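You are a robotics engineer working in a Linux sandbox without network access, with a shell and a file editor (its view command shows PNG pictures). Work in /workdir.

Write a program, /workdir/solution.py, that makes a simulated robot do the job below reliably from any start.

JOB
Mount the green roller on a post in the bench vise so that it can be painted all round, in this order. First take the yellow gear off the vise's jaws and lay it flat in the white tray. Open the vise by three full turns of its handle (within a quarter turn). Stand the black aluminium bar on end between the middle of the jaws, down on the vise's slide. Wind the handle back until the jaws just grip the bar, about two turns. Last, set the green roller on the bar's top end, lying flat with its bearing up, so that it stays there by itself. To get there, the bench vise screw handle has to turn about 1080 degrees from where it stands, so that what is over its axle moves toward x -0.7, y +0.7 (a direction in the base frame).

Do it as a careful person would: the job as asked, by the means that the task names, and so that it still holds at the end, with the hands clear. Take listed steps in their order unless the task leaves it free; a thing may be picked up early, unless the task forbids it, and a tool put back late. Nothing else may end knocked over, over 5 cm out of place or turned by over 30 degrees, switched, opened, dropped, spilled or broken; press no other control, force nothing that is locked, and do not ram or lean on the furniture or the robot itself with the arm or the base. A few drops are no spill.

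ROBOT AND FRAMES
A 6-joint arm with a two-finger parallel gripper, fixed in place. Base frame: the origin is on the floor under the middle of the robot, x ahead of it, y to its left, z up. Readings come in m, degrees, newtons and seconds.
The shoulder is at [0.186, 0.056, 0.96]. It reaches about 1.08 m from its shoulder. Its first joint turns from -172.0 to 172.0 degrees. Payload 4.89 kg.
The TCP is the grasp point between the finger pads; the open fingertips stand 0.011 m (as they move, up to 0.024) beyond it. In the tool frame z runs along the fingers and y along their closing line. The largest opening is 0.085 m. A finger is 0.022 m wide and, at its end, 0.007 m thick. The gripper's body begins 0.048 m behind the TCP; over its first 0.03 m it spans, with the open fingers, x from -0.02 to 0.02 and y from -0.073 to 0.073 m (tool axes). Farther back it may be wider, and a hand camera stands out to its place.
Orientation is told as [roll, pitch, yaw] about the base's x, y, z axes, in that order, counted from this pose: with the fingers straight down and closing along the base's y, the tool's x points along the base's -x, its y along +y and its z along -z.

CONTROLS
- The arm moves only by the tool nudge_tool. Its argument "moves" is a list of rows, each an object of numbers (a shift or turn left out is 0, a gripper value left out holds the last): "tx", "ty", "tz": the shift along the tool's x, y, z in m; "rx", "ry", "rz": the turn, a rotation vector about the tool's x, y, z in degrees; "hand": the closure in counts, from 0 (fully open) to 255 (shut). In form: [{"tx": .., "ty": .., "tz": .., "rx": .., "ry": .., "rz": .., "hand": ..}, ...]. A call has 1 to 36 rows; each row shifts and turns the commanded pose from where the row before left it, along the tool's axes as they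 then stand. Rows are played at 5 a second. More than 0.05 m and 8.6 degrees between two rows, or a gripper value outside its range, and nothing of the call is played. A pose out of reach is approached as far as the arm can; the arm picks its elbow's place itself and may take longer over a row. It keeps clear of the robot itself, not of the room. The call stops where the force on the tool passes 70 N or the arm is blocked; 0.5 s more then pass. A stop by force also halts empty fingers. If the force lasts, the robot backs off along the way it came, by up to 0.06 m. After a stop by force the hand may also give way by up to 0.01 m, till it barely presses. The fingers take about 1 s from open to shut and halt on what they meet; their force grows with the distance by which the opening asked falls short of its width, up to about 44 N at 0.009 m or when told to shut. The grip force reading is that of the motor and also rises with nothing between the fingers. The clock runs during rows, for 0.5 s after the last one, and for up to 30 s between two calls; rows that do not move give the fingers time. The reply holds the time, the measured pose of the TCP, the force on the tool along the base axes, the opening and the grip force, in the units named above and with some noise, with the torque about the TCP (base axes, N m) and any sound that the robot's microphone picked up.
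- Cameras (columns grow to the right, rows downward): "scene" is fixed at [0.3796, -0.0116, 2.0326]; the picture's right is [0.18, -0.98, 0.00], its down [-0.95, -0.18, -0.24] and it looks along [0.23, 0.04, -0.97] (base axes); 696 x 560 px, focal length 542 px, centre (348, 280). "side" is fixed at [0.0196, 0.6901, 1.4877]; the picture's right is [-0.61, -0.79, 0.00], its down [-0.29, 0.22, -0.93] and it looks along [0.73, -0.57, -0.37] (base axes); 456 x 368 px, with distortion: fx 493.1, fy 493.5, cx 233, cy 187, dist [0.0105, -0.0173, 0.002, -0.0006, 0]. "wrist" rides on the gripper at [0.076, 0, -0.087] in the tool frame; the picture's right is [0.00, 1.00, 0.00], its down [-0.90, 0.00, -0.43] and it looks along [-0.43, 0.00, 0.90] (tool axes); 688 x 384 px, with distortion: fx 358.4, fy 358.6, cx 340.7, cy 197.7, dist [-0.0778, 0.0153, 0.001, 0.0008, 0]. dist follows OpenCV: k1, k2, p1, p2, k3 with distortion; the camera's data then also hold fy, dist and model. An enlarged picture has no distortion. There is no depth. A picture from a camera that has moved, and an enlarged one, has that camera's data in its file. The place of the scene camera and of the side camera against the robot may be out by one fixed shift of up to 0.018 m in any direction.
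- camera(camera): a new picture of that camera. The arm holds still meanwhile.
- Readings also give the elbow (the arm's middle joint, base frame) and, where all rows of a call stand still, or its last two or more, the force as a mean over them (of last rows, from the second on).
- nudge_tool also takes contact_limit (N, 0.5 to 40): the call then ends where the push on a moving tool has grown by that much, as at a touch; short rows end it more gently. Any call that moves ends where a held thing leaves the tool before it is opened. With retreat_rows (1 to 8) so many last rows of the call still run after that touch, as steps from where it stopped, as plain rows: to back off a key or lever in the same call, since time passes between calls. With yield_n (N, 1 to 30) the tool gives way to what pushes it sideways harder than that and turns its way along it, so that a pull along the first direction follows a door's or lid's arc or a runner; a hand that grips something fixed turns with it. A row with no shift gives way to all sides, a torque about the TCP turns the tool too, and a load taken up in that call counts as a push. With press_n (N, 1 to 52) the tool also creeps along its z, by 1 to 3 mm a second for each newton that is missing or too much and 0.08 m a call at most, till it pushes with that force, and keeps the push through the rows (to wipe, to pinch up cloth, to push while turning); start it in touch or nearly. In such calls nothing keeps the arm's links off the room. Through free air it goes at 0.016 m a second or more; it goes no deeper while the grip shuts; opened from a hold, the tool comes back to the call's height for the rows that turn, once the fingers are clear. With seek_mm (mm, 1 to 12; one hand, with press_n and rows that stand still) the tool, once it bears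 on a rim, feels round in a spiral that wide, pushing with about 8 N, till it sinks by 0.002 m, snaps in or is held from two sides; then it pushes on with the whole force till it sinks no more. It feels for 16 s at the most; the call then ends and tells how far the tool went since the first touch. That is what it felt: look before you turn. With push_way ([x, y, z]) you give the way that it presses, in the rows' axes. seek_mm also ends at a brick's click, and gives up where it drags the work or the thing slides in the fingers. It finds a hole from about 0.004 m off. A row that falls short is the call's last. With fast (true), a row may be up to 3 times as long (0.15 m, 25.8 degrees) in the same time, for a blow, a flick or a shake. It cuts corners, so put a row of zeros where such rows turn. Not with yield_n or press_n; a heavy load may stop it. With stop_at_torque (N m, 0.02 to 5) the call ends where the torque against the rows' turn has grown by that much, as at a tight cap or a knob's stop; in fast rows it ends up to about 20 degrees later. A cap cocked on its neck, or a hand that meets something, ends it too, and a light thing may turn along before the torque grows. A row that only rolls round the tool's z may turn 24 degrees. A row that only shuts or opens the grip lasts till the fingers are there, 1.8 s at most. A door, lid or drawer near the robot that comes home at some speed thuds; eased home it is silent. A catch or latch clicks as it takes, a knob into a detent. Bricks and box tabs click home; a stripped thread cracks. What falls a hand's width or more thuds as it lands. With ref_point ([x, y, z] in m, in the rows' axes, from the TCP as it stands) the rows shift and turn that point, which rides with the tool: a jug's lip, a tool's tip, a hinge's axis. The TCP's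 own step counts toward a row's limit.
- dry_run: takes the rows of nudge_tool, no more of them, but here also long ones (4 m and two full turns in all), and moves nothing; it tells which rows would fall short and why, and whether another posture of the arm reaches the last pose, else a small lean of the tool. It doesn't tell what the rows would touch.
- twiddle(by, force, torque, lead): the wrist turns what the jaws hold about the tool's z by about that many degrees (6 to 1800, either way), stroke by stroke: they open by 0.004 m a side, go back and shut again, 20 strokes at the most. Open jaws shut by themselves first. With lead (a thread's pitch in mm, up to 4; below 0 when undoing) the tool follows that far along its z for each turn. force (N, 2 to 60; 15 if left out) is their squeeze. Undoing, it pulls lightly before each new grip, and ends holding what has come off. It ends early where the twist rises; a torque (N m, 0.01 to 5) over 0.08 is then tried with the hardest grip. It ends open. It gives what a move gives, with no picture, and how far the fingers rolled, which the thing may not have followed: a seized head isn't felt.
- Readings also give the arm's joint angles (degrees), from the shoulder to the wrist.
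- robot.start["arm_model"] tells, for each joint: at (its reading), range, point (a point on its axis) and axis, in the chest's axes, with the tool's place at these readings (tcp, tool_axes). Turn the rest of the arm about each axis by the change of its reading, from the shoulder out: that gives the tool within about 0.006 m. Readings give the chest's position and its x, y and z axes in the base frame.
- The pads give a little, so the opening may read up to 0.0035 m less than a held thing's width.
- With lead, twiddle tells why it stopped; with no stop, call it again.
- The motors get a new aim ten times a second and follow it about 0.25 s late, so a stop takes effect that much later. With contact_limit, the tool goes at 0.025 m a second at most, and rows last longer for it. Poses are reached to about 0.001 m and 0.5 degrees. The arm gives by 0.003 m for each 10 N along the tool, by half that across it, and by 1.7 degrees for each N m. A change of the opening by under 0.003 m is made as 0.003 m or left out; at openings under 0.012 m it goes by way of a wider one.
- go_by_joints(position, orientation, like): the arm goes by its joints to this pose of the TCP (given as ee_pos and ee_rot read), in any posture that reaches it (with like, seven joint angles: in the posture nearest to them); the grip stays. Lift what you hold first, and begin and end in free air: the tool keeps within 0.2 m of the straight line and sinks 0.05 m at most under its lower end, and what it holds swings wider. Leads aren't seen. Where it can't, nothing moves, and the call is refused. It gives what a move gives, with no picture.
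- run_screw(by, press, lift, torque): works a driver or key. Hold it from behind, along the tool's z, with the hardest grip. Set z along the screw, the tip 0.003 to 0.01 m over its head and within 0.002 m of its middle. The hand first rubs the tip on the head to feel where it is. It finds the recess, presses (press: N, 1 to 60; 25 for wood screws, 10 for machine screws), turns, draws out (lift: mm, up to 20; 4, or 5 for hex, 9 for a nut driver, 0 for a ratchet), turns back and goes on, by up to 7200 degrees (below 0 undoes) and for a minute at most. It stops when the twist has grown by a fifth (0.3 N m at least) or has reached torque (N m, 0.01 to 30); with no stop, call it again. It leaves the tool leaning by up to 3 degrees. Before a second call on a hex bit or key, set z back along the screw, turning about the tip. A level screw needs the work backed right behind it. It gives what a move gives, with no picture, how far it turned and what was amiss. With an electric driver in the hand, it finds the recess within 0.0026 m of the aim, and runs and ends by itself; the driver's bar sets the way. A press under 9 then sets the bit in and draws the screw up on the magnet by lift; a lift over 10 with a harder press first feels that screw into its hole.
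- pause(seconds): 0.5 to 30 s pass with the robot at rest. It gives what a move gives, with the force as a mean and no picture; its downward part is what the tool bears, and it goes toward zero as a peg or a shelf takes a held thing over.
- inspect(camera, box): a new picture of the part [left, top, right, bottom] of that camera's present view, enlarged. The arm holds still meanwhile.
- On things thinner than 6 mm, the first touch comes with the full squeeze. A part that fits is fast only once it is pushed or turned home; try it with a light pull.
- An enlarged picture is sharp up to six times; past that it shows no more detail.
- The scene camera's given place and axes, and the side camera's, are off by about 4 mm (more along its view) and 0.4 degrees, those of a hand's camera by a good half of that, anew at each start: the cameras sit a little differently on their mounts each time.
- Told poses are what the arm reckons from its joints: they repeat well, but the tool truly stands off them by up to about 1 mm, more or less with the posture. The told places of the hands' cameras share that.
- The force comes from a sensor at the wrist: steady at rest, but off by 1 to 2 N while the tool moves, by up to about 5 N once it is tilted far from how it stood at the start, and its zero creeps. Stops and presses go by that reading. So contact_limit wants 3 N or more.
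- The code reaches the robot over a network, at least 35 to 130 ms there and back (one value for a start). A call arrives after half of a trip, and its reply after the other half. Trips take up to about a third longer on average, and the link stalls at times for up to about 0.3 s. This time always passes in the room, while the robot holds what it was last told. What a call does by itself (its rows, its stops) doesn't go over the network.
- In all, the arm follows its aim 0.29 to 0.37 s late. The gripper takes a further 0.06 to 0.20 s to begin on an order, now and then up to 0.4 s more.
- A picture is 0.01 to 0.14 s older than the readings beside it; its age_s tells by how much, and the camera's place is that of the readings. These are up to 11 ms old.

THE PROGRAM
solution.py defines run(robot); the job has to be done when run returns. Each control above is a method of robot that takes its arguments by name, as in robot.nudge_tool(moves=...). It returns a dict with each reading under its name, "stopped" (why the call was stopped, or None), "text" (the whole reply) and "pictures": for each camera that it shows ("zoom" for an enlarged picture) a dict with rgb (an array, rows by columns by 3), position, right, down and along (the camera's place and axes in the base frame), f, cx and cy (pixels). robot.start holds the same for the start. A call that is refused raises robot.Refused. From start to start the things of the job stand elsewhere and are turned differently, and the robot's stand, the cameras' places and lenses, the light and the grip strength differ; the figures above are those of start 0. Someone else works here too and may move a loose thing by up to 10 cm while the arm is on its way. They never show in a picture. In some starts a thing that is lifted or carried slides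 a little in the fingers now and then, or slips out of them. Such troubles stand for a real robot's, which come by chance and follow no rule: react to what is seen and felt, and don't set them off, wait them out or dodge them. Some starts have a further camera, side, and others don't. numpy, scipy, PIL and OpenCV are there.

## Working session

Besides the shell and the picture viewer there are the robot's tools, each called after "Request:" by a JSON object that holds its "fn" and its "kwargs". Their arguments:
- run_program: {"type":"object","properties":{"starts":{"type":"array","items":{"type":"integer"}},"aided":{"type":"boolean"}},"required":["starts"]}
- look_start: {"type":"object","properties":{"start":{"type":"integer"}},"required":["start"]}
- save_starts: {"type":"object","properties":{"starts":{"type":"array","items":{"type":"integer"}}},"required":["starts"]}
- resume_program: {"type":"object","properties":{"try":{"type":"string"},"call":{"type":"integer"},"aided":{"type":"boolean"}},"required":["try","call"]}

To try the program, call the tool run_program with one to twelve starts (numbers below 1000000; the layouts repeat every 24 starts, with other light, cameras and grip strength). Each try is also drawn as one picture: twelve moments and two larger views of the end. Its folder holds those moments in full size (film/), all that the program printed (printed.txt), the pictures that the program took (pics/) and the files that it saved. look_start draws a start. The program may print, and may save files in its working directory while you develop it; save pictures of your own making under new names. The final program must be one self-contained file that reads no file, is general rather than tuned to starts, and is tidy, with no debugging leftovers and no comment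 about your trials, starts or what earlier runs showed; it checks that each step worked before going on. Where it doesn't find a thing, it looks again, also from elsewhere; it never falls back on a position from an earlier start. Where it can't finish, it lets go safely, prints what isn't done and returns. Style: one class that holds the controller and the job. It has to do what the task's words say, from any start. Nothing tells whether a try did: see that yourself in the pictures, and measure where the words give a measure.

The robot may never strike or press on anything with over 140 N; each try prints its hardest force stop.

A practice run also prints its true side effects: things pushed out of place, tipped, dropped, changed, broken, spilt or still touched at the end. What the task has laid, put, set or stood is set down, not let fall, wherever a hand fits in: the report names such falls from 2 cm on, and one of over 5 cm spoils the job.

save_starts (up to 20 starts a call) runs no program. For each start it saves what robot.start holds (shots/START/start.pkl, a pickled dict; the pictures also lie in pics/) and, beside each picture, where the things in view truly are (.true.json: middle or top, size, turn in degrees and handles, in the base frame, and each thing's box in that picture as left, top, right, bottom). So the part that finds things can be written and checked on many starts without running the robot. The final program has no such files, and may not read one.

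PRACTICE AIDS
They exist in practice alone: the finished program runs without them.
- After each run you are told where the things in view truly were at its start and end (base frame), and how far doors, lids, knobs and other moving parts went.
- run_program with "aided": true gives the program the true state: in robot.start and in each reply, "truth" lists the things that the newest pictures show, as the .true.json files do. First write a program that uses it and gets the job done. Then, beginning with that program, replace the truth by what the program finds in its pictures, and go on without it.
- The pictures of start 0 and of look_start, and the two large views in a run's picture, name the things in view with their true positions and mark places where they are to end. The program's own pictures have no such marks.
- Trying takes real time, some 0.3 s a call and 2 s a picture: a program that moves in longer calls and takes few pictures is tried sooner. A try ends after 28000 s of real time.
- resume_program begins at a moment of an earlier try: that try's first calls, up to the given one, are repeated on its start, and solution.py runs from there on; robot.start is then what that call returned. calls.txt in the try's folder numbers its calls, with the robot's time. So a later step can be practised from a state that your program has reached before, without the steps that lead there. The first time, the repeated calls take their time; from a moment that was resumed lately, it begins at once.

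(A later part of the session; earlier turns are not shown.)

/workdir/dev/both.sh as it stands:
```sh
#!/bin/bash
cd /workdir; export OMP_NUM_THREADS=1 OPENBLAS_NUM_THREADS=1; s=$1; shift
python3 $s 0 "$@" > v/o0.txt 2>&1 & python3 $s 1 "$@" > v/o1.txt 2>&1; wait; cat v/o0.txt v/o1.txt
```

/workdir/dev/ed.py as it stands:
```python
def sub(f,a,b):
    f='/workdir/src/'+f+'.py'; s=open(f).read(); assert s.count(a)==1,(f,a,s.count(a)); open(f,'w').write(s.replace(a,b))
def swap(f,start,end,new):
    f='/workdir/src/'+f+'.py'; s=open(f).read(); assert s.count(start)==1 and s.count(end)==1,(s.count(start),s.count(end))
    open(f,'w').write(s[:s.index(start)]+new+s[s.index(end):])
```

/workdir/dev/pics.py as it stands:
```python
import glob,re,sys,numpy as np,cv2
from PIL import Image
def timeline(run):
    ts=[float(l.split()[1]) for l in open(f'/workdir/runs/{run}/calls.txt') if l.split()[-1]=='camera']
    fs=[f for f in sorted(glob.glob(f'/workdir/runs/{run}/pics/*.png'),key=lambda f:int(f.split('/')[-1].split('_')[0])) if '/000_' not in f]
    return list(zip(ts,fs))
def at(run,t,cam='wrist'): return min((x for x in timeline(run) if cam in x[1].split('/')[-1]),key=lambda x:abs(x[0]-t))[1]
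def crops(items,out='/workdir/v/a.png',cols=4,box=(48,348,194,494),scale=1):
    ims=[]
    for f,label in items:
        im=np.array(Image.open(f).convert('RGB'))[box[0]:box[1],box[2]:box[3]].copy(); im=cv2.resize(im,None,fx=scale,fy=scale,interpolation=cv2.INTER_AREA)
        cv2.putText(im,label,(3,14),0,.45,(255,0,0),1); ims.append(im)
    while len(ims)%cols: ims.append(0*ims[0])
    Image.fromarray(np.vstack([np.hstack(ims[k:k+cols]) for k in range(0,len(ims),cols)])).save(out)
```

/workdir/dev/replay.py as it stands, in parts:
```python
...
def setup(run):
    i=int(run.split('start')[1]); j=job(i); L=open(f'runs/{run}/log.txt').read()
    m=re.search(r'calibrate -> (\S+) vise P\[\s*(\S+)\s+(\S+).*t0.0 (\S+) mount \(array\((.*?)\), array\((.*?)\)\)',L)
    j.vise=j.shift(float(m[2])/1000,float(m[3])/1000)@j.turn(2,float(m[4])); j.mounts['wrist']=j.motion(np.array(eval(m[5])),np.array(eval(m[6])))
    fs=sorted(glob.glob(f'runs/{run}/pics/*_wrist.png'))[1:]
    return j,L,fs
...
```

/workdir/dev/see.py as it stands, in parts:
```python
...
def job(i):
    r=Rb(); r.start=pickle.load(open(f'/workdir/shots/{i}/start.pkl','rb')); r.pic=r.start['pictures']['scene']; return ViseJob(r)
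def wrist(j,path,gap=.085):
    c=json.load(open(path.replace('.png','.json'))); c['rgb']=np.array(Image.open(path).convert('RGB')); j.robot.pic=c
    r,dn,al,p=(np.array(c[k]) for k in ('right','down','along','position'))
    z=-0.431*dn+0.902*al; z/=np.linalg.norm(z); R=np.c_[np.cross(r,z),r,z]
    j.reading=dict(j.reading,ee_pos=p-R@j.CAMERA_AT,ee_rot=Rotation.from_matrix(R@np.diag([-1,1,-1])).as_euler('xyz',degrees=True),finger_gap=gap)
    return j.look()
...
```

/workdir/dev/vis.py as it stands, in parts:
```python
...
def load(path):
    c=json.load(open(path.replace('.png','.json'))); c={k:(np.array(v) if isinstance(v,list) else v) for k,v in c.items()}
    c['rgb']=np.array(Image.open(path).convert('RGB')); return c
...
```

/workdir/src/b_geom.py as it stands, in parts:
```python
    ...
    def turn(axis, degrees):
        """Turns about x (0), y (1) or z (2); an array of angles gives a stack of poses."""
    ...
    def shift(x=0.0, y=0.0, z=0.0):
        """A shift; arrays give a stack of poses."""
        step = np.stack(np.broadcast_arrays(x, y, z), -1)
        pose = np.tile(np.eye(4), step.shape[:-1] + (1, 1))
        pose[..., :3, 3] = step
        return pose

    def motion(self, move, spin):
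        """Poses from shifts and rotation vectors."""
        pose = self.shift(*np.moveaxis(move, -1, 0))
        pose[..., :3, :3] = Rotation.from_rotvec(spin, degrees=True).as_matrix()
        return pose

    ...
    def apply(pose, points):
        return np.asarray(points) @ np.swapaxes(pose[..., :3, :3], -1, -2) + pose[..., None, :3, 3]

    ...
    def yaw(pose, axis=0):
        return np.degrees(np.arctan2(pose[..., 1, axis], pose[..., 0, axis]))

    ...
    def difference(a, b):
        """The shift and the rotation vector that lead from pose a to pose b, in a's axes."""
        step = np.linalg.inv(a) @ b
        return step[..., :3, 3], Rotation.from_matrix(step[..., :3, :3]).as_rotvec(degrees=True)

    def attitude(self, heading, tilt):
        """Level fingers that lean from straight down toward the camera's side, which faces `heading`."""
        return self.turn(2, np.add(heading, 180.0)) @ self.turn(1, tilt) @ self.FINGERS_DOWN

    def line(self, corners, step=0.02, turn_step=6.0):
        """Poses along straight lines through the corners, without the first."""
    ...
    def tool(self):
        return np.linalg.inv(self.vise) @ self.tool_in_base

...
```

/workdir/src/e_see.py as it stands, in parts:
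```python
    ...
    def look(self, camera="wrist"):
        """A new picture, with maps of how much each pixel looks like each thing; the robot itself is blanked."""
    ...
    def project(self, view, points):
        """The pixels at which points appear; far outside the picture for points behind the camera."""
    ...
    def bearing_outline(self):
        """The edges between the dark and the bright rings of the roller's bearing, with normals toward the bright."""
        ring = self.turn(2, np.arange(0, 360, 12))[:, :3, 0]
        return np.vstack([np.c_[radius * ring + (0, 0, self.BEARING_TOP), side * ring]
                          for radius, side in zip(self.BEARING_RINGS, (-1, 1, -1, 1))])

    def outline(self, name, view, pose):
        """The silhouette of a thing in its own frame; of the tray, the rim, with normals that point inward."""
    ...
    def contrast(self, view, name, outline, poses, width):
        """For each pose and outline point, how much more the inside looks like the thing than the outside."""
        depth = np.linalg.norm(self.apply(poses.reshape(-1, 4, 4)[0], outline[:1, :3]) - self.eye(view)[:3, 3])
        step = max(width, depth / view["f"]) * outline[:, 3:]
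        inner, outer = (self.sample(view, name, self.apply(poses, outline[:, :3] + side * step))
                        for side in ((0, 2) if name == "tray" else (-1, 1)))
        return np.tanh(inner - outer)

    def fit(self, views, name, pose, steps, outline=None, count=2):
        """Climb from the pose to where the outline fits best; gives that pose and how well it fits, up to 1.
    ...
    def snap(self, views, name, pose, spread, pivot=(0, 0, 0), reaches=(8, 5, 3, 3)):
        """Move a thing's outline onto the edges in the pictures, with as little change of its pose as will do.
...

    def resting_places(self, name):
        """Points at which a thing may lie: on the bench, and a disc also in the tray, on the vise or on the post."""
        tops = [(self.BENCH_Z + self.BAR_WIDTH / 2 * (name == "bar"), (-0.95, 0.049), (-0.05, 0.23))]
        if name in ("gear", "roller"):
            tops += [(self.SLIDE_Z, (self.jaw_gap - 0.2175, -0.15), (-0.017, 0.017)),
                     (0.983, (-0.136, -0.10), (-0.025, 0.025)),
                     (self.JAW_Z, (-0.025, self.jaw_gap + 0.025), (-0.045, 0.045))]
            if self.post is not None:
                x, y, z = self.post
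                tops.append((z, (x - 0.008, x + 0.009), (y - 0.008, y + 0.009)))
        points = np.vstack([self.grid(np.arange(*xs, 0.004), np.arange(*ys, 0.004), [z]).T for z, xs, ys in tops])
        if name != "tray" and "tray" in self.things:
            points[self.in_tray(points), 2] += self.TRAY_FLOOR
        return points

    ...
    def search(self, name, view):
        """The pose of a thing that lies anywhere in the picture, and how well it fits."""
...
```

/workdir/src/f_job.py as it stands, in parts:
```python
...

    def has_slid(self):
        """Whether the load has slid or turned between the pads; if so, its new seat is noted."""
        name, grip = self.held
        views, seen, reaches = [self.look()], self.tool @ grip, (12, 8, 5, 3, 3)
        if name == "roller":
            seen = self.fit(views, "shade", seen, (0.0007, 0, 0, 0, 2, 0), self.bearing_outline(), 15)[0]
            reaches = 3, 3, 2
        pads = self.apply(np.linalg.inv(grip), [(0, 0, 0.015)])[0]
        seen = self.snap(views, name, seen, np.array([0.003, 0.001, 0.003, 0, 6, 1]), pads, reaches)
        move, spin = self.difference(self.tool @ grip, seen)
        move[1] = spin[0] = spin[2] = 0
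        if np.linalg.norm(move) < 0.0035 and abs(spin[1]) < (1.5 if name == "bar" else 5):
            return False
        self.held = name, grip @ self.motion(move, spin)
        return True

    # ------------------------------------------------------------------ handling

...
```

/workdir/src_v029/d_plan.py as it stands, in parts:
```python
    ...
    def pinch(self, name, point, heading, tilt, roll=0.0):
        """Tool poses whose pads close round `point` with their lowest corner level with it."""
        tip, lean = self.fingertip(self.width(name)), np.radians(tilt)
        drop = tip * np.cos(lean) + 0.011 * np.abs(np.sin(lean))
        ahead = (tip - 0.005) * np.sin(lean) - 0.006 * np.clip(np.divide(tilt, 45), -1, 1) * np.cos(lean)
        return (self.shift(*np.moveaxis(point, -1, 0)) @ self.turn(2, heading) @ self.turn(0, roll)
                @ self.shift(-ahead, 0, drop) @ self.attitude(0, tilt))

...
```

```bash
cd /workdir; python3 dev/brief.py 030 | grep -v push; sed -n '/look_at_gap/,$p' runs/030_start113/log.txt | tail -n +4 | cut -c1-150; echo; sed -n '/push_on_handle/,$p' runs/030_start123/log.txt | grep -v push_on | head -30 | cut -c1-200
```

```text
== 113 cal 0.48 err 0.7,4.1,-1.1 |gear dz0.1 gap17.3 gap29.3 MOVED-bar 
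== 114 cal 0.46 err -0.7,0.1,0.1 |gear dz0.4 gap17.5 gap29.2 MOVED-bar |bar dz0.2 post0.51 post0.44 |roller dz1.0 
== 116 cal 0.45 err 0.2,0.3,-0.1 |gear dz0.0 gap17.3 gap29.0 |bar slid dz0.1 post0.49 post0.52 |roller dz0.7 
== 117 cal 0.52 err 0.5,0.4,-0.3 |gear dz1.0 gap17.5 gap29.1 |bar dz0.2 post0.56 post0.58 |roller dz0.1 
== 118 cal 0.48 err -0.9,0.7,-0.5 |gear dz7.4 gap17.3 gap29.1 |bar dz-0.3 post0.49 post0.54 |roller dz0.2 
== 119 cal 0.51 err -0.4,0.0,-0.2 |gear dz0.5 gap17.4 gap29.0 |bar dz-0.2 post0.52 post0.47 |roller dz0.6 
== 120 cal 0.45 err -0.7,0.3,-0.1 |gear dz1.5 gap17.2 gap29.1 |bar dz0.5 post0.48 post0.51 |roller dz-0.1 
== 121 cal 0.45 err -0.6,0.8,-0.3 |gear dz0.6 gap17.5 gap29.1 MOVED-bar |bar dz0.4 post0.49 post0.59 |roller dz0.1 
== 122 cal 0.62 err -0.8,0.1,-0.7 |gear dz0.6 gap17.4 gap28.8 |bar dz0.0 post0.58 post0.62 |roller dz0.2 
== 123 cal 0.48 err 0.1,0.7,-0.2 |gear dz-0.1 gap17.0 gap28.9 MOVED-bar |bar dz0.2 |bar slid dz0.5 post0.48 post0.48 |roller slid dz10.5 
== 124 cal 0.49 err -0.1,0.1,-0.2 |gear dz0.8 gap17.7 gap29.3 |bar dz-1.0 post0.58 post0.59 |roller dz-0.6 
== 125 cal 0.54 err 0.2,0.1,-0.3 |gear dz0.0 gap17.3 gap29.2 MOVED-bar |bar dz0.1 |bar slid dz-0.1 post0.55 post0.48 |roller dz1.0 
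 #40 [109] look_at_gap -> 0.0293  (0.3s)
     #42 [112] look_at [-0.2396 -0.024   0.895 ] bar -> wrist tool P[-215.    -9.  1004.8] y-150 t25.0 (0.1s)
     #42 [112] search bar -> (P[-237.4  -26.8  895. ] y174 t0.0, 0.8726)  (1.4s)
   #42 [112] find bar -> P[-237.4  -26.8  895. ] y174 t0.0  (1.5s)
   #42 [112] plan_transfer bar -> (P[-279.2  -22.7  910.7] y-6 t0.0, arr(32, 4, 4), P[  14.   -15.7 1067. ] y-156 t90.0, True)  (0.3s)
     #45 [121] refine bar P[-237.4  -26.8  895. ] y174 t0.0 -> (P[-247.   -29.9  895. ] y173 t0.0, 0.009562)  (0.3s)
   #45 [121] has_moved bar -> True  (0.4s)
     #48 [125] look_at [-0.2374 -0.0268  0.895 ] bar -> wrist tool P[-264.1  -42.1 1004.3] y30 t25.3 (0.1s)
     #48 [125] search bar -> (P[-205.8   41.9  895. ] y174 t0.0, 0.3868)  (1.1s)
     #50 [127] look_at [-0.2058  0.0419  0.895 ] bar -> wrist tool P[-231.    26.6 1002.5] y30 t24.8 (0.1s)
     #50 [127] search bar -> (P[-204.8   51.8  895. ] y174 t0.0, 0.3682)  (1.1s)
     #51 [127] search bar -> (P[-692.7  -91.6  895. ] y86 t0.0, 0)  (1.1s)
     #53 [134] look_at [-0.02   0.1    0.885] bar -> wrist tool P[ -20.4  100.  1057.3] y75 t15.0 (0.1s)
     #53 [134] search bar -> (P[ 47.7 210.7 895. ] y91 t0.0, 0.402)  (0.9s)
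     #55 [136] look_at [0.0477 0.2107 0.895 ] bar -> wrist tool P[  18.2  160.1 1057. ] y60 t35.1 (0.1s)
     #55 [136] search bar -> (P[ 55.6 137.8 895. ] y90 t0.0, 0)  (0.6s)
     #56 [136] search bar -> (P[-215.5   73.1  895. ] y-6 t0.0, 0)  (1.3s)
     #58 [142] look_at [-0.22   0.     0.885] bar -> wrist tool P[-235.2  -26.4  992.4] y60 t25.3 (0.1s)
     #58 [142] search bar -> (P[-205.6   51.5  895. ] y174 t0.0, 0.3131)  (1.1s)
     #59 [142] search bar -> (P[-229.3   74.6  895. ] y-6 t0.0, 0)  (1.3s)
     #61 [147] look_at [-0.42   0.     0.885] bar -> wrist tool P[-420.   -30.2  994.7] y90 t24.6 (0.1s)
     #61 [147] search bar -> (P[-609.1   68.5  895. ] y0 t0.0, 0.6593)  (1.0s)
     #63 [151] look_at [-0.6091  0.0685  0.895 ] bar -> wrist tool P[-578.6  -43.3 1020.3] y105 t58.2 (0.1s)
     #63 [151] search bar -> (P[-867.4   85.3  895. ] y2 t0.0, 0)  (1.1s)
     #64 [151] search bar -> (P[-216.8   73.5  895. ] y-6 t0.0, 0)  (1.3s)
     #66 [155] look_at [-0.62   0.     0.885] bar -> wrist tool P[-587.1  -57.3  977.3] y120 t45.1 (0.1s)
     #66 [155] search bar -> (P[-753.3   63.6  895. ] y0 t0.0, 0.3219)  (1.2s)
     #67 [155] search bar -> (P[-218.2   73.6  895. ] y-6 t0.0, 0)  (1.4s)
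     #69 [163] look_at [-0.05  -0.04   0.885] bar -> wrist tool P[-62.5 -87.9 989.1] y75 t35.4 (0.1s)
     #69 [163] search bar -> (P[-218.8   11.6  895. ] y-180 t0.0, 0)  (0.8s)

   #104 [262] look_at (0.009844, 0, 1.042) bar -5 (82, 90, 98, 262, 270, 278) -> wrist tool P[   6.1  -28.7 1151.7] y-98 t5.2 (0.3s)
   #104 [262] measure_post -> (P[  10.    -1.2 1025. ] y90 t90.0, 0.4842)  (0.0s)
 #104 [262] bar_stands -> True post [ 0.01   -0.0012  1.085 ] (0.4s)
     #106 [266] look_at [-0.4928  0.0034  0.885 ] roller -> wrist tool P[-463.8   10.5  995. ] y-165 t25.3 (0.1s)
     #106 [266] search roller -> (P[-486.4    2.9  885. ] y0 t0.0, 0.964)  (0.1s)
   #106 [266] find roller -> P[-486.4    2.9  885. ] y0 t0.0  (0.1s)
   #106 [266] plan_transfer roller -> (P[-485.4    0.4  909.8] y112 t20.0, arr(29, 4, 4), P[   7.3   -1.5 1109.8] y7 t20.0, True)  (0.8s)
     #110 [278] refine roller P[-486.4    2.9  885. ] y0 t0.0 -> (P[-486.7    3.   885. ] y0 t0.0, 0.964)  (0.0s)
   #110 [278] has_moved roller -> False  (0.1s)
 #112 [282] take roller -> (arr(29, 4, 4), P[   7.3   -1.5 1109.8] y7 t20.0, True) grip [-5.9  0.  24.2] load P[-486.5    3.1  884.8] y-67 t0.1 gap 0.0496 29.9N (1.0s)
   #115 [290] has_slid -> True grip [-17.9   0.   21.8] load P[  -2.5   -3.9 1100. ] y-173 t35.9 gap 0.0485 27.7N (0.2s)
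   #115 [290] plan_release -> (arr(10, 4, 4), P[   2.    -1.2 1112.1] y-0 t55.7)  (0.0s)
   #118 [294] has_slid -> False grip [-17.9   0.   21.8] load P[   9.6   -1.  1103.3] y-180 t0.2 gap 0.0485 28.0N (0.2s)
     #119 STOP stopped in row 3: the force on the tool changed by as much as was aske [0.3 0.8 0.7] 0.0485
     #120 STOP stopped in row 4: the force on the tool changed by as much as was aske [0.  0.8 0.4] 0.0485
     #121 STOP stopped in row 4: the force on the tool changed by as much as was aske [0.2 0.9 0.3] 0.0485
   #121 [299] lower P[   2.    -1.2 1112.1] y-0 t55.7 -> True dz 10.5 (0.0s)
 #123 [302] deliver -> True  (0.6s)
   #126 [306] look_at [ 0.0099 -0.0018  1.0955] roller -> wrist tool P[ -15.7   13.3 1205.6] y-30 t25.0 (0.1s)
   #126 [306] search roller -> (None, 0)  (0.0s)
   #127 [306] search roller -> (None, 0)  (0.0s)
   #129 [310] look_at [-0.02   0.1    0.885] roller -> wrist tool P[   1.1  121.8 1052.3] y45 t5.0 (0.1s)
   #129 [310] search roller -> (None, 0)  (0.0s)
   #130 [310] search roller -> (None, 0)  (0.0s)
   #132 [315] look_at [-0.22   0.     0.885] roller -> wrist tool P[-235.   -27.2  994.3] y60 t25.0 (0.2s)
   #132 [315] search roller -> (None, 0)  (0.0s)
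   #133 [315] search roller -> (None, 0)  (0.0s)
   #135 [317] look_at [-0.42   0.     0.885] roller -> wrist tool P[-419.5  -29.9  993.8] y90 t24.9 (0.1s)
   #135 [317] search roller -> (None, 0)  (0.0s)
   #136 [317] search roller -> (None, 0)  (0.0s)
```

```bash
cd /workdir; python3 - <<'E'
import sys; sys.path.insert(0,'dev')
from pics import *
run='030_start123'
it=[(at(run,t),f'123 {t}s') for t in (278,290,294)]
run='030_start113'
it+=[(at(run,t),f'113 {t}s') for t in (125,127,142)]
crops(it,cols=3,box=(0,384,60,628),scale=0.9)
E
cat runs/030_start123/calls.txt | sed -n '110,126p' | tr '\n' ';'; head -12 runs/030_start113/log.txt | cut -c1-200
```

```text
110 278.0 s camera;111 280.5 s nudge_tool;112 282.2 s nudge_tool;113 283.4 s nudge_tool;114 289.9 s nudge_tool;115 290.0 s camera;116 291.4 s nudge_tool;117 294.1 s nudge_tool;118 294.2 s camera;119 295.8 s nudge_tool;120 297.3 s nudge_tool;121 298.7 s nudge_tool;122 300.4 s nudge_tool;123 302.0 s nudge_tool;124 303.6 s nudge_tool;125 305.5 s nudge_tool;126 305.6 s camera; #1 [0] spot_vise -> (P[ 212.6 -741.9    0. ] y-179 t0.0, 0.8347)  (1.0s)
 #1 [0] search tray -> (P[-608.3   14.4  885. ] y-1 t0.0, 0.9345)  (3.4s)
 #1 [0] search gear -> (P[   2.5    3.4 1042. ] y0 t0.0, 0.877)  (0.2s)
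 #1 [0] search roller -> (P[-489.5    8.   885. ] y0 t0.0, 0.9261)  (0.1s)
 #1 [0] search bar -> (P[-239.6  -24.   895. ] y-7 t0.0, 0.6531)  (1.3s)
 #3 [9] look_at (-0.05, 0, 1) gear 15 -> wrist tool P[ -47.9    1.8 1181.1] y30 t14.8 (0.1s)
 #5 [14] look_at (-0.05, 0, 1) gear 15 -> wrist tool P[ -41.   -33.1 1178.2] y-75 t4.8 (0.1s)
 #7 [19] look_at (-0.05, 0, 1) gear 15 -> wrist tool P[ -52.4   -0.  1181.4] y165 t15.3 (0.1s)
 #7 [19] calibrate -> 0.4752 vise P[ 224.  -740.9    0. ] y179 t0.0 178.95 mount (array([0.001 , 0.0004, 0.002 ]), array([ 0.0577, -0.504 ,  0.3844])) (4.7s)
   #9 [28] look_at [-0.6083  0.0144  0.885 ] tray -> wrist tool P[-551.5  -19.7  976.4] y151 t44.9 (0.1s)
   #9 [28] search tray -> (P[-607.     2.3  885. ] y0 t0.0, 0.9755)  (1.5s)
 #9 [28] find tray -> P[-607.     2.3  885. ] y0 t0.0  (1.6s)
```

View /workdir/v/a.png

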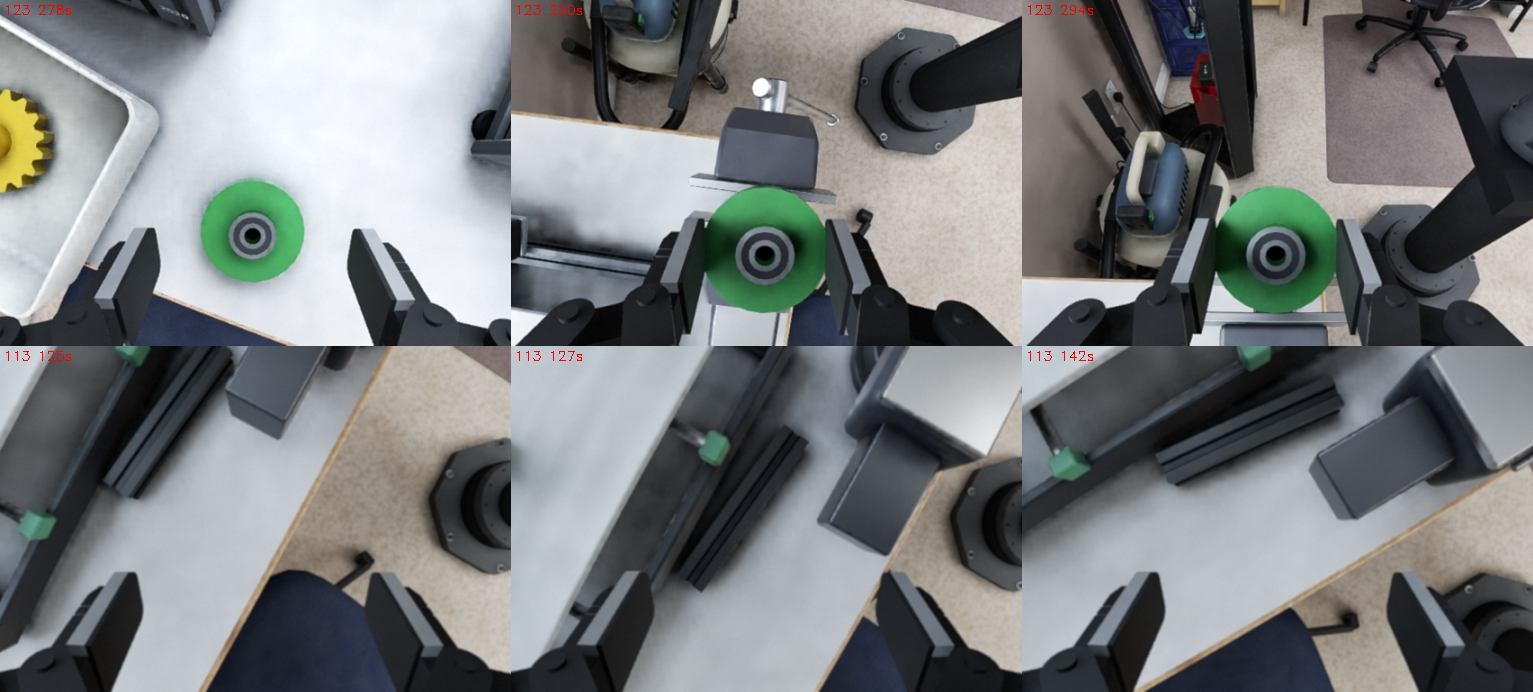

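```bash
cd /workdir; cat dev/inhand.py; cat > dev/t.py <<'E'
import sys; sys.path.insert(0,'/workdir/dev')
from replay import *
from pics import *
run='030_start123'; j,L,fs=setup(run)
v=wrist(j,at(run,290),.0485); j.things={}
grip=j.shift(-0.0059,0,0.0242)@np.linalg.inv(j.attitude(0,20))@j.turn(2,0)
print(grip.round(3)); seen=j.tool@grip; print((seen).round(3))
ims=[]
def show(p):
    o=np.vstack([j.outline('roller',v,p),j.bearing_outline()]); im=cv2.resize(np.array(v['rgb']),None,fx=3,fy=3,interpolation=cv2.INTER_CUBIC)
    for q in (j.project(v,j.apply(p,o[:,:3]))+.5)*3: cv2.circle(im,(int(q[0]*8),int(q[1]*8)),10,(255,0,0),-1,cv2.LINE_AA,3)
    ims.append(im[570:1100,780:1300])
show(seen)
s2,q=j.fit([v],"shade",seen,(0.0007,0,0,0,2,0),j.bearing_outline(),15); print(q,j.difference(seen,s2)); show(s2)
pads=j.apply(np.linalg.inv(grip),[(0,0,0.015)])[0]
s3=j.snap([v],'roller',s2,np.array([0.003,0.001,0.003,0,6,1]),pads,(3,3,2)); print(j.difference(seen,s3)); show(s3)
Image.fromarray(np.hstack(ims)).save('v/a.png')
E
python3 dev/t.py
```

```text
import sys; sys.path.insert(0,'/workdir/dev')
from replay import *
from pics import *
CAL={**pickle.load(open('v/cal0.pkl','rb')),**pickle.load(open('v/cal1.pkl','rb'))}
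def cases():
    for run,(V,M) in sorted(CAL.items()):
        L=open(f'runs/{run}/log.txt').read().split('\n'); grip=None
        for l in L:
            m=re.search(r'take (\w+) -> .*grip \[(.*?)\].*gap (\S+)',l)
            if m: grip=np.array(m[2].split(),float)/1000 if m[1]=='roller' else None; gap=float(m[3]); first=True
            m=re.search(r'\[(\d+)\] has_slid -> (\w+)',l)
            if m and grip is not None and first:
                first=False; j=job(int(run.split('start')[1])%24); j.vise=V; j.mounts['wrist']=M
                gs=[j.pinch('roller',np.array([0,0,.002]),0.,t) for t in (-46,-41,-35,-28,-20,-10,0,10,20,28,35,41,46,51,56,61)]
                gs=[np.linalg.inv(g)@j.turn(2,j.yaw(g,1)-90) for g in gs]; g=min(gs,key=lambda g:np.linalg.norm(g[:3,3]-grip))
                v=wrist(j,at(run,float(m[1])),gap); j.held=('roller',g)
                yield run,m[2],j,v
if __name__=='__main__':
    ims=[]
    for run,old,j,v in cases():
        g=j.held[1]; seen=j.tool@g
        q0=j.fit([v],'shade',seen,(.0003,.0003,.0003,0,0,0),j.bearing_outline(),2)
        r=j.has_slid(); d=j.difference(g,j.held[1])
        print(run,old,r,(1000*g[:3,3]).round(1),(1000*d[0]).round(1),d[1].round(1),'near',round(q0[1],2),(1000*j.difference(seen,q0[0])[0]).round(1))
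        o=np.vstack([j.outline('roller',v,seen)[::2],j.bearing_outline()[:30]]); im=draw(j,v,j.apply(seen,o[:,:3]))[180:384,245:435].copy()
        cv2.putText(im,run[:3]+' '+run[9:],(3,14),0,.45,(255,255,0),1); ims.append(im)
    while len(ims)%8: ims.append(0*ims[0])
    Image.fromarray(np.vstack([np.hstack(ims[k:k+8]) for k in range(0,len(ims),8)])).save('v/a.png')Traceback (most recent call last):
  File "/workdir/dev/t.py", line 4, in <module>
    run='030_start123'; j,L,fs=setup(run)
                               ~~~~~^^^^^
  File "/workdir/dev/replay.py", line 4, in setup
    i=int(run.split('start')[1]); j=job(i); L=open(f'runs/{run}/log.txt').read()
                                    ~~~^^^
  File "/workdir/dev/see.py", line 14, in job
    r=Rb(); r.start=pickle.load(open(f'/workdir/shots/{i}/start.pkl','rb')); r.pic=r.start['pictures']['scene']; return ViseJob(r)
                                ~~~~^^^^^^^^^^^^^^^^^^^^^^^^^^^^^^^^^^^^^^
FileNotFoundError: [Errno 2] No such file or directory: '/workdir/shots/123/start.pkl'
```

View /workdir/v/a.png

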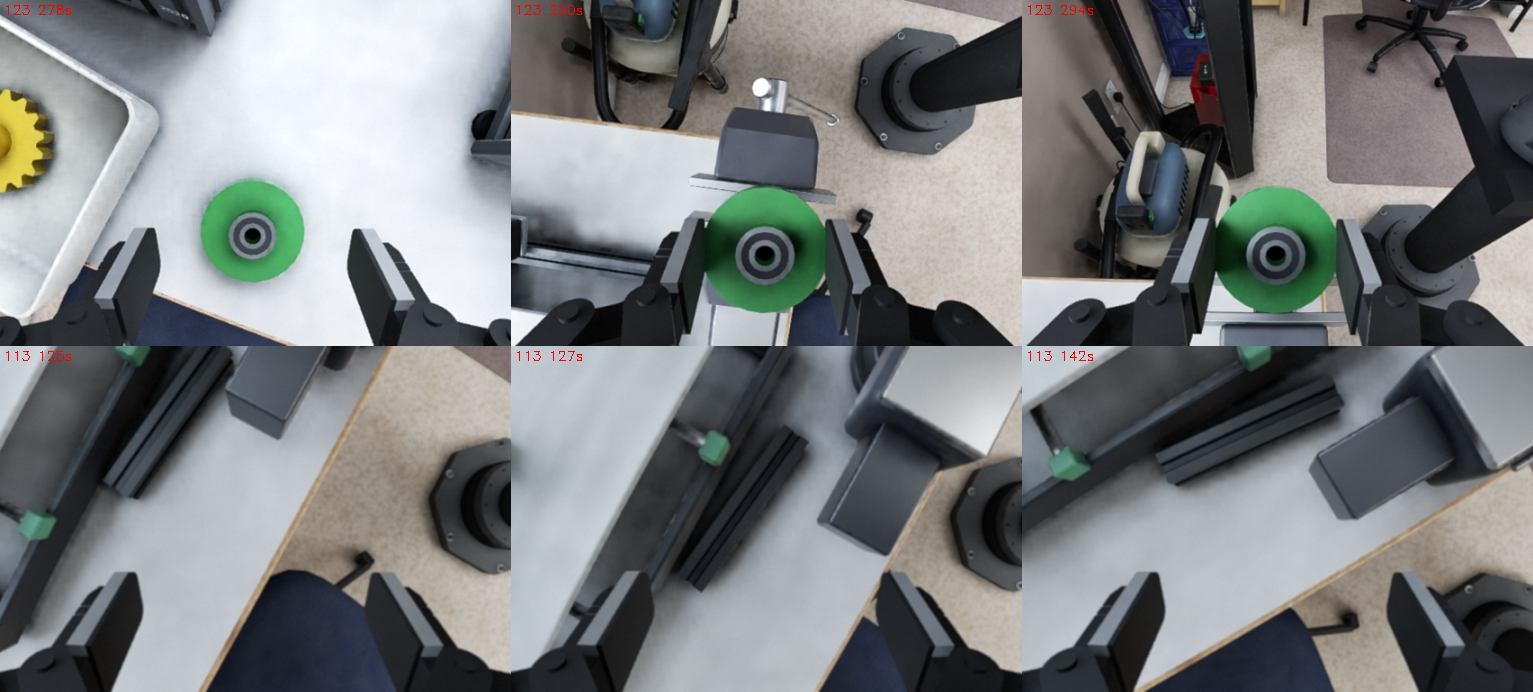

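```bash
cd /workdir; sed -i "s/i=int(run.split('start')\[1\]); j=job(i); L=open/i=int(run.split('start')[1]); j=job(i%24); L=open/" dev/replay.py; python3 dev/t.py
```

```text
[[ 0.94  -0.     0.342 -0.006]
 [-0.    -1.     0.     0.   ]
 [ 0.342 -0.    -0.94   0.024]
 [ 0.     0.     0.     1.   ]]
[[ 0.991 -0.13   0.004  0.009]
 [ 0.13   0.991  0.003 -0.002]
 [-0.004 -0.002  1.     1.102]
 [ 0.     0.     0.     1.   ]]
0.5565156936645508 (array([ 0.0059, -0.    , -0.0002]), array([ 0.  , -6.88, -0.  ]))
(array([-0.0011,  0.0002, -0.0084]), array([-0.0076,  4.0531,  0.1257]))
```

```bash
cd /workdir; sed -i 's/@j.turn(2,0)$/@j.turn(2,180)/' dev/t.py; python3 dev/t.py
```

```text
[[-0.94   0.     0.342 -0.006]
 [ 0.     1.     0.     0.   ]
 [-0.342  0.    -0.94   0.024]
 [ 0.     0.     0.     1.   ]]
[[-0.991  0.13   0.004  0.009]
 [-0.13  -0.991  0.003 -0.002]
 [ 0.004  0.002  1.     1.102]
 [ 0.     0.     0.     1.   ]]
0.5572961807250977 (array([-0.0061,  0.    , -0.0002]), array([-0.   ,  7.312, -0.   ]))
(array([ 0.001 , -0.0002, -0.0084]), array([ 0.0077, -4.0291,  0.1203]))
```

View /workdir/v/a.png

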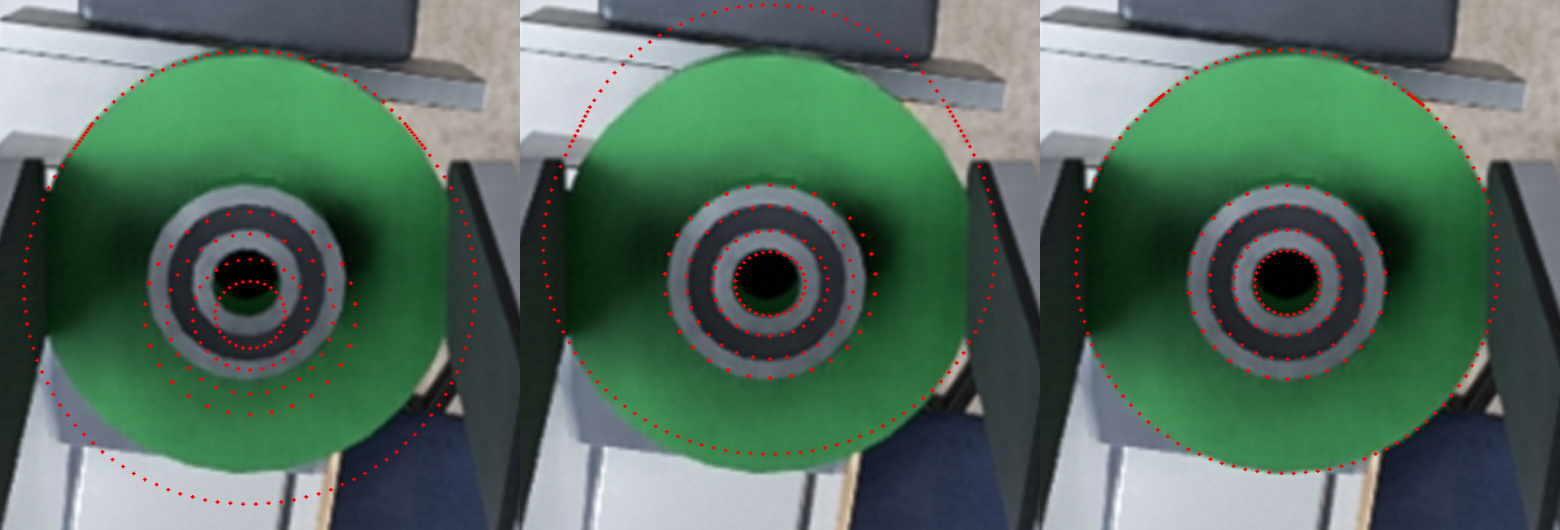

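```bash
cd /workdir; grep -h -B3 "has_slid -> True" runs/01[6-8]*/log.txt runs/02[7-9]*/log.txt runs/03*/log.txt | grep "take\|has_slid -> True" | sed 's/.*take \([a-z]*\) .*grip/take \1/; s/.*has_slid -> True grip/     slid/; s/load P\[[^]]*\]//' | cut -c1-90 | paste -sd' ' | sed 's/take/\n/g' | cut -c1-200
```

```text
 roller [ 5.9  0.  24.2]  y135 t0.2 gap 0.0483 26.2N (0.8s)      slid [ 5.2  0.  27.6]  y90 t1.7 gap 0.0483 26.1N (0.2s) 
 bar [42.   0.  15.7]  y95 t0.2 gap 0.0199 25.4N (5.6s)      slid [41.6 -0.  20.2]  y-96 t85.8 gap 0.0199 25.9N (0.1s) 
 bar [27.2 -0.  45.3]  y8 t0.3 gap 0.0199 26.2N (1.6s)      slid [28. -0. 49.]  y103 t88.9 gap 0.0199 26.0N (0.1s) 
 roller [ 5.9  0.  24.2]  y135 t0.1 gap 0.0484 38.9N (0.9s)      slid [ 6.9  0.  30.2]  y90 t0.2 gap 0.0484 39.1N (0.2s) 
 bar [37.   0.  32.7]  y-9 t0.2 gap 0.0200 43.6N (1.5s)      slid [36.5 -0.  37.9]  y92 t87.8 gap 0.0200 44.1N (0.1s) 
 bar [40.3 -0.  24.6]  y146 t0.3 gap 0.0200 31.2N (1.8s)      slid [37.2 -0.  27.8]  y-94 t89.1 gap 0.0200 30.7N (0.1s) 
 bar [40.3  0.  24.6]  y149 t0.1 gap 0.0201 26.9N (1.9s)      slid [37.4 -0.  27.5]  y-169 t89.9 gap 0.0201 26.6N (0.1s) 
 bar [37.   0.  32.7]  y42 t0.2 gap 0.0201 43.4N (1.8s)      slid [33.3  0.  36.2]  y92 t83.3 gap 0.0201 44.1N (0.1s)      slid [38.  -0.  38.9]  y-103 t89.6 gap 0.0201 44.1N (0.1s) 
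 bar [37.  -0.  32.7]  y149 t0.1 gap 0.0199 30.0N (1.6s)      slid [34.6 -0.  35.9]  y-92 t89.2 gap 0.0199 29.6N (0.1s) 
 bar [32.5 -0.  39.6]  y99 t0.1 gap 0.0198 44.8N (1.9s)      slid [29.7 -0.  45.5]  y90 t84.7 gap 0.0198 45.1N (0.1s) 
 roller [-5.9  0.  24.2]  y-127 t0.4 gap 0.0489 22.8N (6.4s)      slid [ 5.3 -0.  29.1]  y-150 t11.0 gap 0.0489 22.4N (0.3s) 
 roller [-2.8  0.  23.7]  y-157 t0.1 gap 0.0489 22.6N (1.0s)      slid [ 3.5 -0.  22.9]  y-157 t40.4 gap 0.0489 22.6N (0.3s) 
 bar [40.3 -0.  24.6]  y-4 t0.1 gap 0.0199 41.1N (1.8s)      slid [38.2 -0.  28. ]  y95 t89.8 gap 0.0199 40.4N (0.1s) 
 bar [37.  -0.  32.7]  y138 t0.2 gap 0.0201 39.1N (1.8s)      slid [35.1 -0.  34.1]  y92 t87.6 gap 0.0201 39.0N (0.1s) 
 roller [ 5.9  0.  24.2]  y135 t0.4 gap 0.0483 38.4N (0.7s)      slid [ 6.7  0.  29.9]  y90 t1.6 gap 0.0483 38.7N (0.3s) 
 roller [ 0.   0.  22.2]  y45 t0.2 gap 0.0484 25.5N (1.1s)      slid [ 0.4 -0.  26.3]  y8 t0.1 gap 0.0484 25.1N (0.3s) 
 bar [40.3 -0.  24.6]  y15 t0.2 gap 0.0200 28.7N (4.8s)      slid [38.6 -0.  29.3]  y-93 t87.5 gap 0.0200 29.1N (0.1s) 
 bar [32.5 -0.  39.6]  y38 t0.0 gap 0.0201 33.7N (1.9s)      slid [30.7 -0.  43.6]  y93 t87.1 gap 0.0201 34.1N (0.1s) 
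 bar [32.5  0.  39.6]  y42 t0.3 gap 0.0200 32.3N (1.5s)      slid [30.3  0.  43.4]  y87 t85.7 gap 0.0200 33.2N (0.1s) 
 bar [37.  -0.  32.7]  y43 t0.2 gap 0.0199 24.7N (1.7s)      slid [35.7 -0.  36. ]  y-113 t89.9 gap 0.0199 24.7N (0.1s) 
 bar [37.   0.  32.7]  y16 t0.1 gap 0.0199 30.8N (1.7s)      slid [35.8 -0.  36.3]  y92 t87.7 gap 0.0199 30.3N (0.1s) 
 roller [-5.9  0.  24.2]  y-67 t0.1 gap 0.0496 29.9N (1.0s)      slid [-17.9   0.   21.8]  y-173 t35.9 gap 0.0485 27.7N (0.2s) 
 bar [27.2  0.  45.3]  y110 t0.1 gap 0.0201 23.9N (1.7s)      slid [25.8 -0.  48.7]  y84 t88.3 gap 0.0201 23.4N (0.1s)
```

```bash
cd /workdir; python3 - <<'E'
import sys; sys.path.insert(0,'dev')
from ed import *
swap('f_job','    def has_slid(self):','    # ------------------------------------------------------------------ handling','''    def has_slid(self):
        """Whether the load has slid or turned between the pads; if so, its new seat is noted."""
        name, grip = self.held
        seen = self.measure_load(self.look())
        move, spin = self.difference(self.tool @ grip, seen)
        move[1] = spin[0] = spin[2] = 0
        if np.linalg.norm(move) < 0.0035 and abs(spin[1]) < (1.5 if name == "bar" else 5):
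            return False
        self.held = name, grip @ self.motion(move, spin)
        return True

''')
sub('e_see','''    def resting_places(self, name):''','''    def measure_load(self, view):
        """The pose of the bar or the roller in the hand, where it can slide along the pads and turn between them."""
        name, grip = self.held
        pads, spread = self.apply(np.linalg.inv(grip), [(0, 0, 0.015)])[0], np.array([0.003, 0.001, 0.003, 0, 6, 1])
        if name == "bar":
            return self.snap([view], name, self.tool @ grip, spread, pads, (12, 8, 5, 3, 3))

        def match(pose):
            rings = self.contrast(view, "shade", self.bearing_outline(), pose, 0.0005)
            rim = self.contrast(view, name, self.outline(name, view, pose), pose, 0.0005)
            return np.nanmean(rings) + np.nanmean(rim) - np.linalg.norm(self.difference(self.tool @ grip, pose)[1]) / 500

        rough = [self.fit([view], name, self.tool @ grip @ self.turn(1, lean), (0.002, 0, 0.002, 0, 0, 0), count=7)[0]
                 for lean in range(-32, 33, 8)]
        return max((self.snap([view], name, pose, spread, pads, (3, 2)) for pose in rough), key=match)

    def resting_places(self, name):''')
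E
cat > dev/inhand2.py <<'E'
import sys; sys.path.insert(0,'/workdir/dev')
from replay import *
from pics import *
CAL={**pickle.load(open('v/cal0.pkl','rb')),**pickle.load(open('v/cal1.pkl','rb'))}
def runs():
    for run,(V,M) in sorted(CAL.items()): yield run,V,M
    for d in sorted(glob.glob('runs/02[89]_*')+glob.glob('runs/03*_*')):
        run=d.split('/')[1]
        if os.path.exists(d+'/log.txt') and 'calibrate' in open(d+'/log.txt').read():
            j,_,_=setup(run); yield run,j.vise,j.mounts['wrist']
def cases(what):
    for run,V,M in runs():
        L=open(f'runs/{run}/log.txt').read().split('\n'); grip=None
        for l in L:
            m=re.search(r'take (\w+) -> .*grip \[(.*?)\].*gap (\S+)',l)
            if m: grip=np.array(m[2].split(),float)/1000 if m[1]==what else None; gap=float(m[3]); first=True
            m=re.search(r'\[(\d+)\] has_slid -> (\w+)',l)
            if m and grip is not None and first:
                first=False; j=job(int(run.split('start')[1])%24); j.vise=V; j.mounts['wrist']=M
                if what=='roller':
                    gs=[j.pinch('roller',np.array([0,0,.002]),0.,t) for t in (-46,-41,-35,-28,-20,-10,0,10,20,28,35,41,46,51,56,61)]
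                    gs=[np.linalg.inv(g)@j.turn(2,j.yaw(g,1)-90) for g in gs]
                else:
                    gs=[np.linalg.inv(j.pinch('bar',np.array([-o,0,h-.01]),f,t)) for o in (.032,.042) for h in (.002,.006) for f in (0.,180.) for t in range(-50,61,10)]
                    gs=[g@j.turn(2,j.yaw(np.linalg.inv(g),1)-90) for g in gs]
                g=min(gs,key=lambda g:np.linalg.norm(g[:3,3]-grip))
                v=wrist(j,at(run,float(m[1])),gap); j.held=(what,g)
                yield run,m[2],j,v
if __name__=='__main__':
    rng=np.random.default_rng(0); part=int(sys.argv[1]); what=sys.argv[2]; E=[]; line=[]
    for k,(run,old,j,v) in enumerate(cases(what)):
        if k%2!=part: continue
        g=j.held[1]; t=time.time(); ref=j.measure_load(v); t=time.time()-t; d=j.difference(j.tool@g,ref)
        line.append(f"{run[:3]}/{run[9:]}:{1000*d[0][0]:.1f},{1000*d[0][2]:.1f},{d[1][1]:.1f}")
        pads=j.apply(np.linalg.inv(g),[(0,0,.015)])[0]
        for n in range(3):
            down=(np.linalg.inv(ref)[:3,:3]@(0,0,-1))*(1,0,1)
            mv=down*rng.uniform(0,.010)+rng.normal(0,.002,3)*(1,0,1); sp=np.array([0,rng.normal(0,10 if what=='roller' else 5),0])
            d0=j.difference(j.tool@g,ref); clean=g@j.motion(d0[0]*(1,0,1),d0[1]*(0,1,0))
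            j.held=what,clean@np.linalg.inv(j.motion(mv+pads,sp)@j.shift(*-pads))
            e=j.difference(ref,j.measure_load(v)); E.append((round(1000*np.linalg.norm(e[0]),1),round(abs(e[1][1]),1),run,(1000*mv).round(1).tolist(),round(sp[1],1)))
    print(*line); print('t',round(t,2),'n',len(E),'median',np.median([e[:2] for e in E],0))
    for e in sorted(E,key=lambda e:-e[0]-e[1])[:6]: print(*e)
E
dev/both.sh dev/inhand2.py roller
```

```text
015/2:1.6,-0.6,0.4 015/6:1.6,-0.5,0.1 015/8:0.5,-2.3,-0.6 016/10:0.7,-0.9,0.4 016/4:-0.5,-1.3,0.5 016/9:0.4,-0.7,-1.0 017/12:2.1,-0.8,-1.9 017/14:0.6,-1.4,-1.4 017/16:1.0,0.2,-0.8 018/20:-0.2,-1.1,-0.2 018/22:0.6,-0.5,-0.2 027/100:0.1,-0.8,0.5 027/102:0.4,-2.2,0.4 027/17:0.7,-1.8,-0.1 027/97:1.8,-7.2,-1.8 028/103:1.0,-0.6,0.1 028/108:0.8,-1.2,-0.9 029/106:0.7,-1.3,0.4 029/109:0.3,1.0,-0.8 029/111:-0.3,-1.1,-0.4 029/98:-0.7,-1.6,0.9 030/116:1.4,-1.1,-1.7 030/118:0.9,0.0,-1.0 030/120:-0.6,0.7,-1.4 030/122:-0.3,-0.9,0.1 030/124:0.3,-0.0,0.6
t 0.7 n 78 median [0.  0.1]
0.2 0.4 030_start120 [-0.8, 0.0, 0.6] -0.5
0.1 0.4 029_start109 [-1.7, 0.0, -5.0] -7.8
0.2 0.3 030_start116 [2.4, 0.0, 0.2] 1.8
0.2 0.2 017_start12 [1.7, -0.0, -10.2] 8.7
0.1 0.3 017_start16 [0.5, 0.0, -3.0] -0.1
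0.1 0.3 029_start106 [0.0, 0.0, -5.3] -1.9
015/5:1.2,-0.3,-0.8 015/7:0.3,-0.4,-1.1 016/1:1.6,-3.3,-2.0 016/3:0.3,-2.3,0.6 016/5:2.0,-6.6,-2.7 017/11:-0.2,-1.1,0.4 017/13:1.4,-0.0,-1.0 017/15:1.5,-1.5,-1.2 018/18:1.1,-1.7,-0.8 018/21:1.1,-0.9,-1.0 018/23:0.2,-1.1,-1.6 027/101:1.7,0.4,-1.4 027/17:-1.8,-0.6,-0.5 027/96:1.5,-1.2,-1.1 027/99:-0.4,-0.8,0.6 028/104:0.0,-1.3,-0.1 029/105:0.1,-4.9,-0.0 029/107:0.1,-0.5,0.6 029/110:0.2,-0.8,-1.2 029/112:0.9,-0.4,-0.9 030/114:1.9,-0.6,-1.3 030/117:0.6,0.4,-0.9 030/119:1.9,-1.0,-0.8 030/121:2.2,-0.2,-2.4 030/123:1.2,-8.6,-4.2 030/125:0.5,-1.3,-1.5
t 0.66 n 78 median [0.1 0.1]
0.4 1.7 015_start7 [2.7, 0.0, 0.4] 9.0
0.3 1.4 016_start5 [-2.5, 0.0, -5.0] 3.3
0.4 1.2 030_start114 [-4.3, 0.0, -9.4] -0.3
0.3 1.2 018_start23 [0.0, 0.0, -7.5] -0.1
0.3 1.2 030_start121 [-0.3, 0.0, -5.7] -15.3
0.3 1.2 030_start121 [-0.9, -0.0, 0.6] -0.5
```

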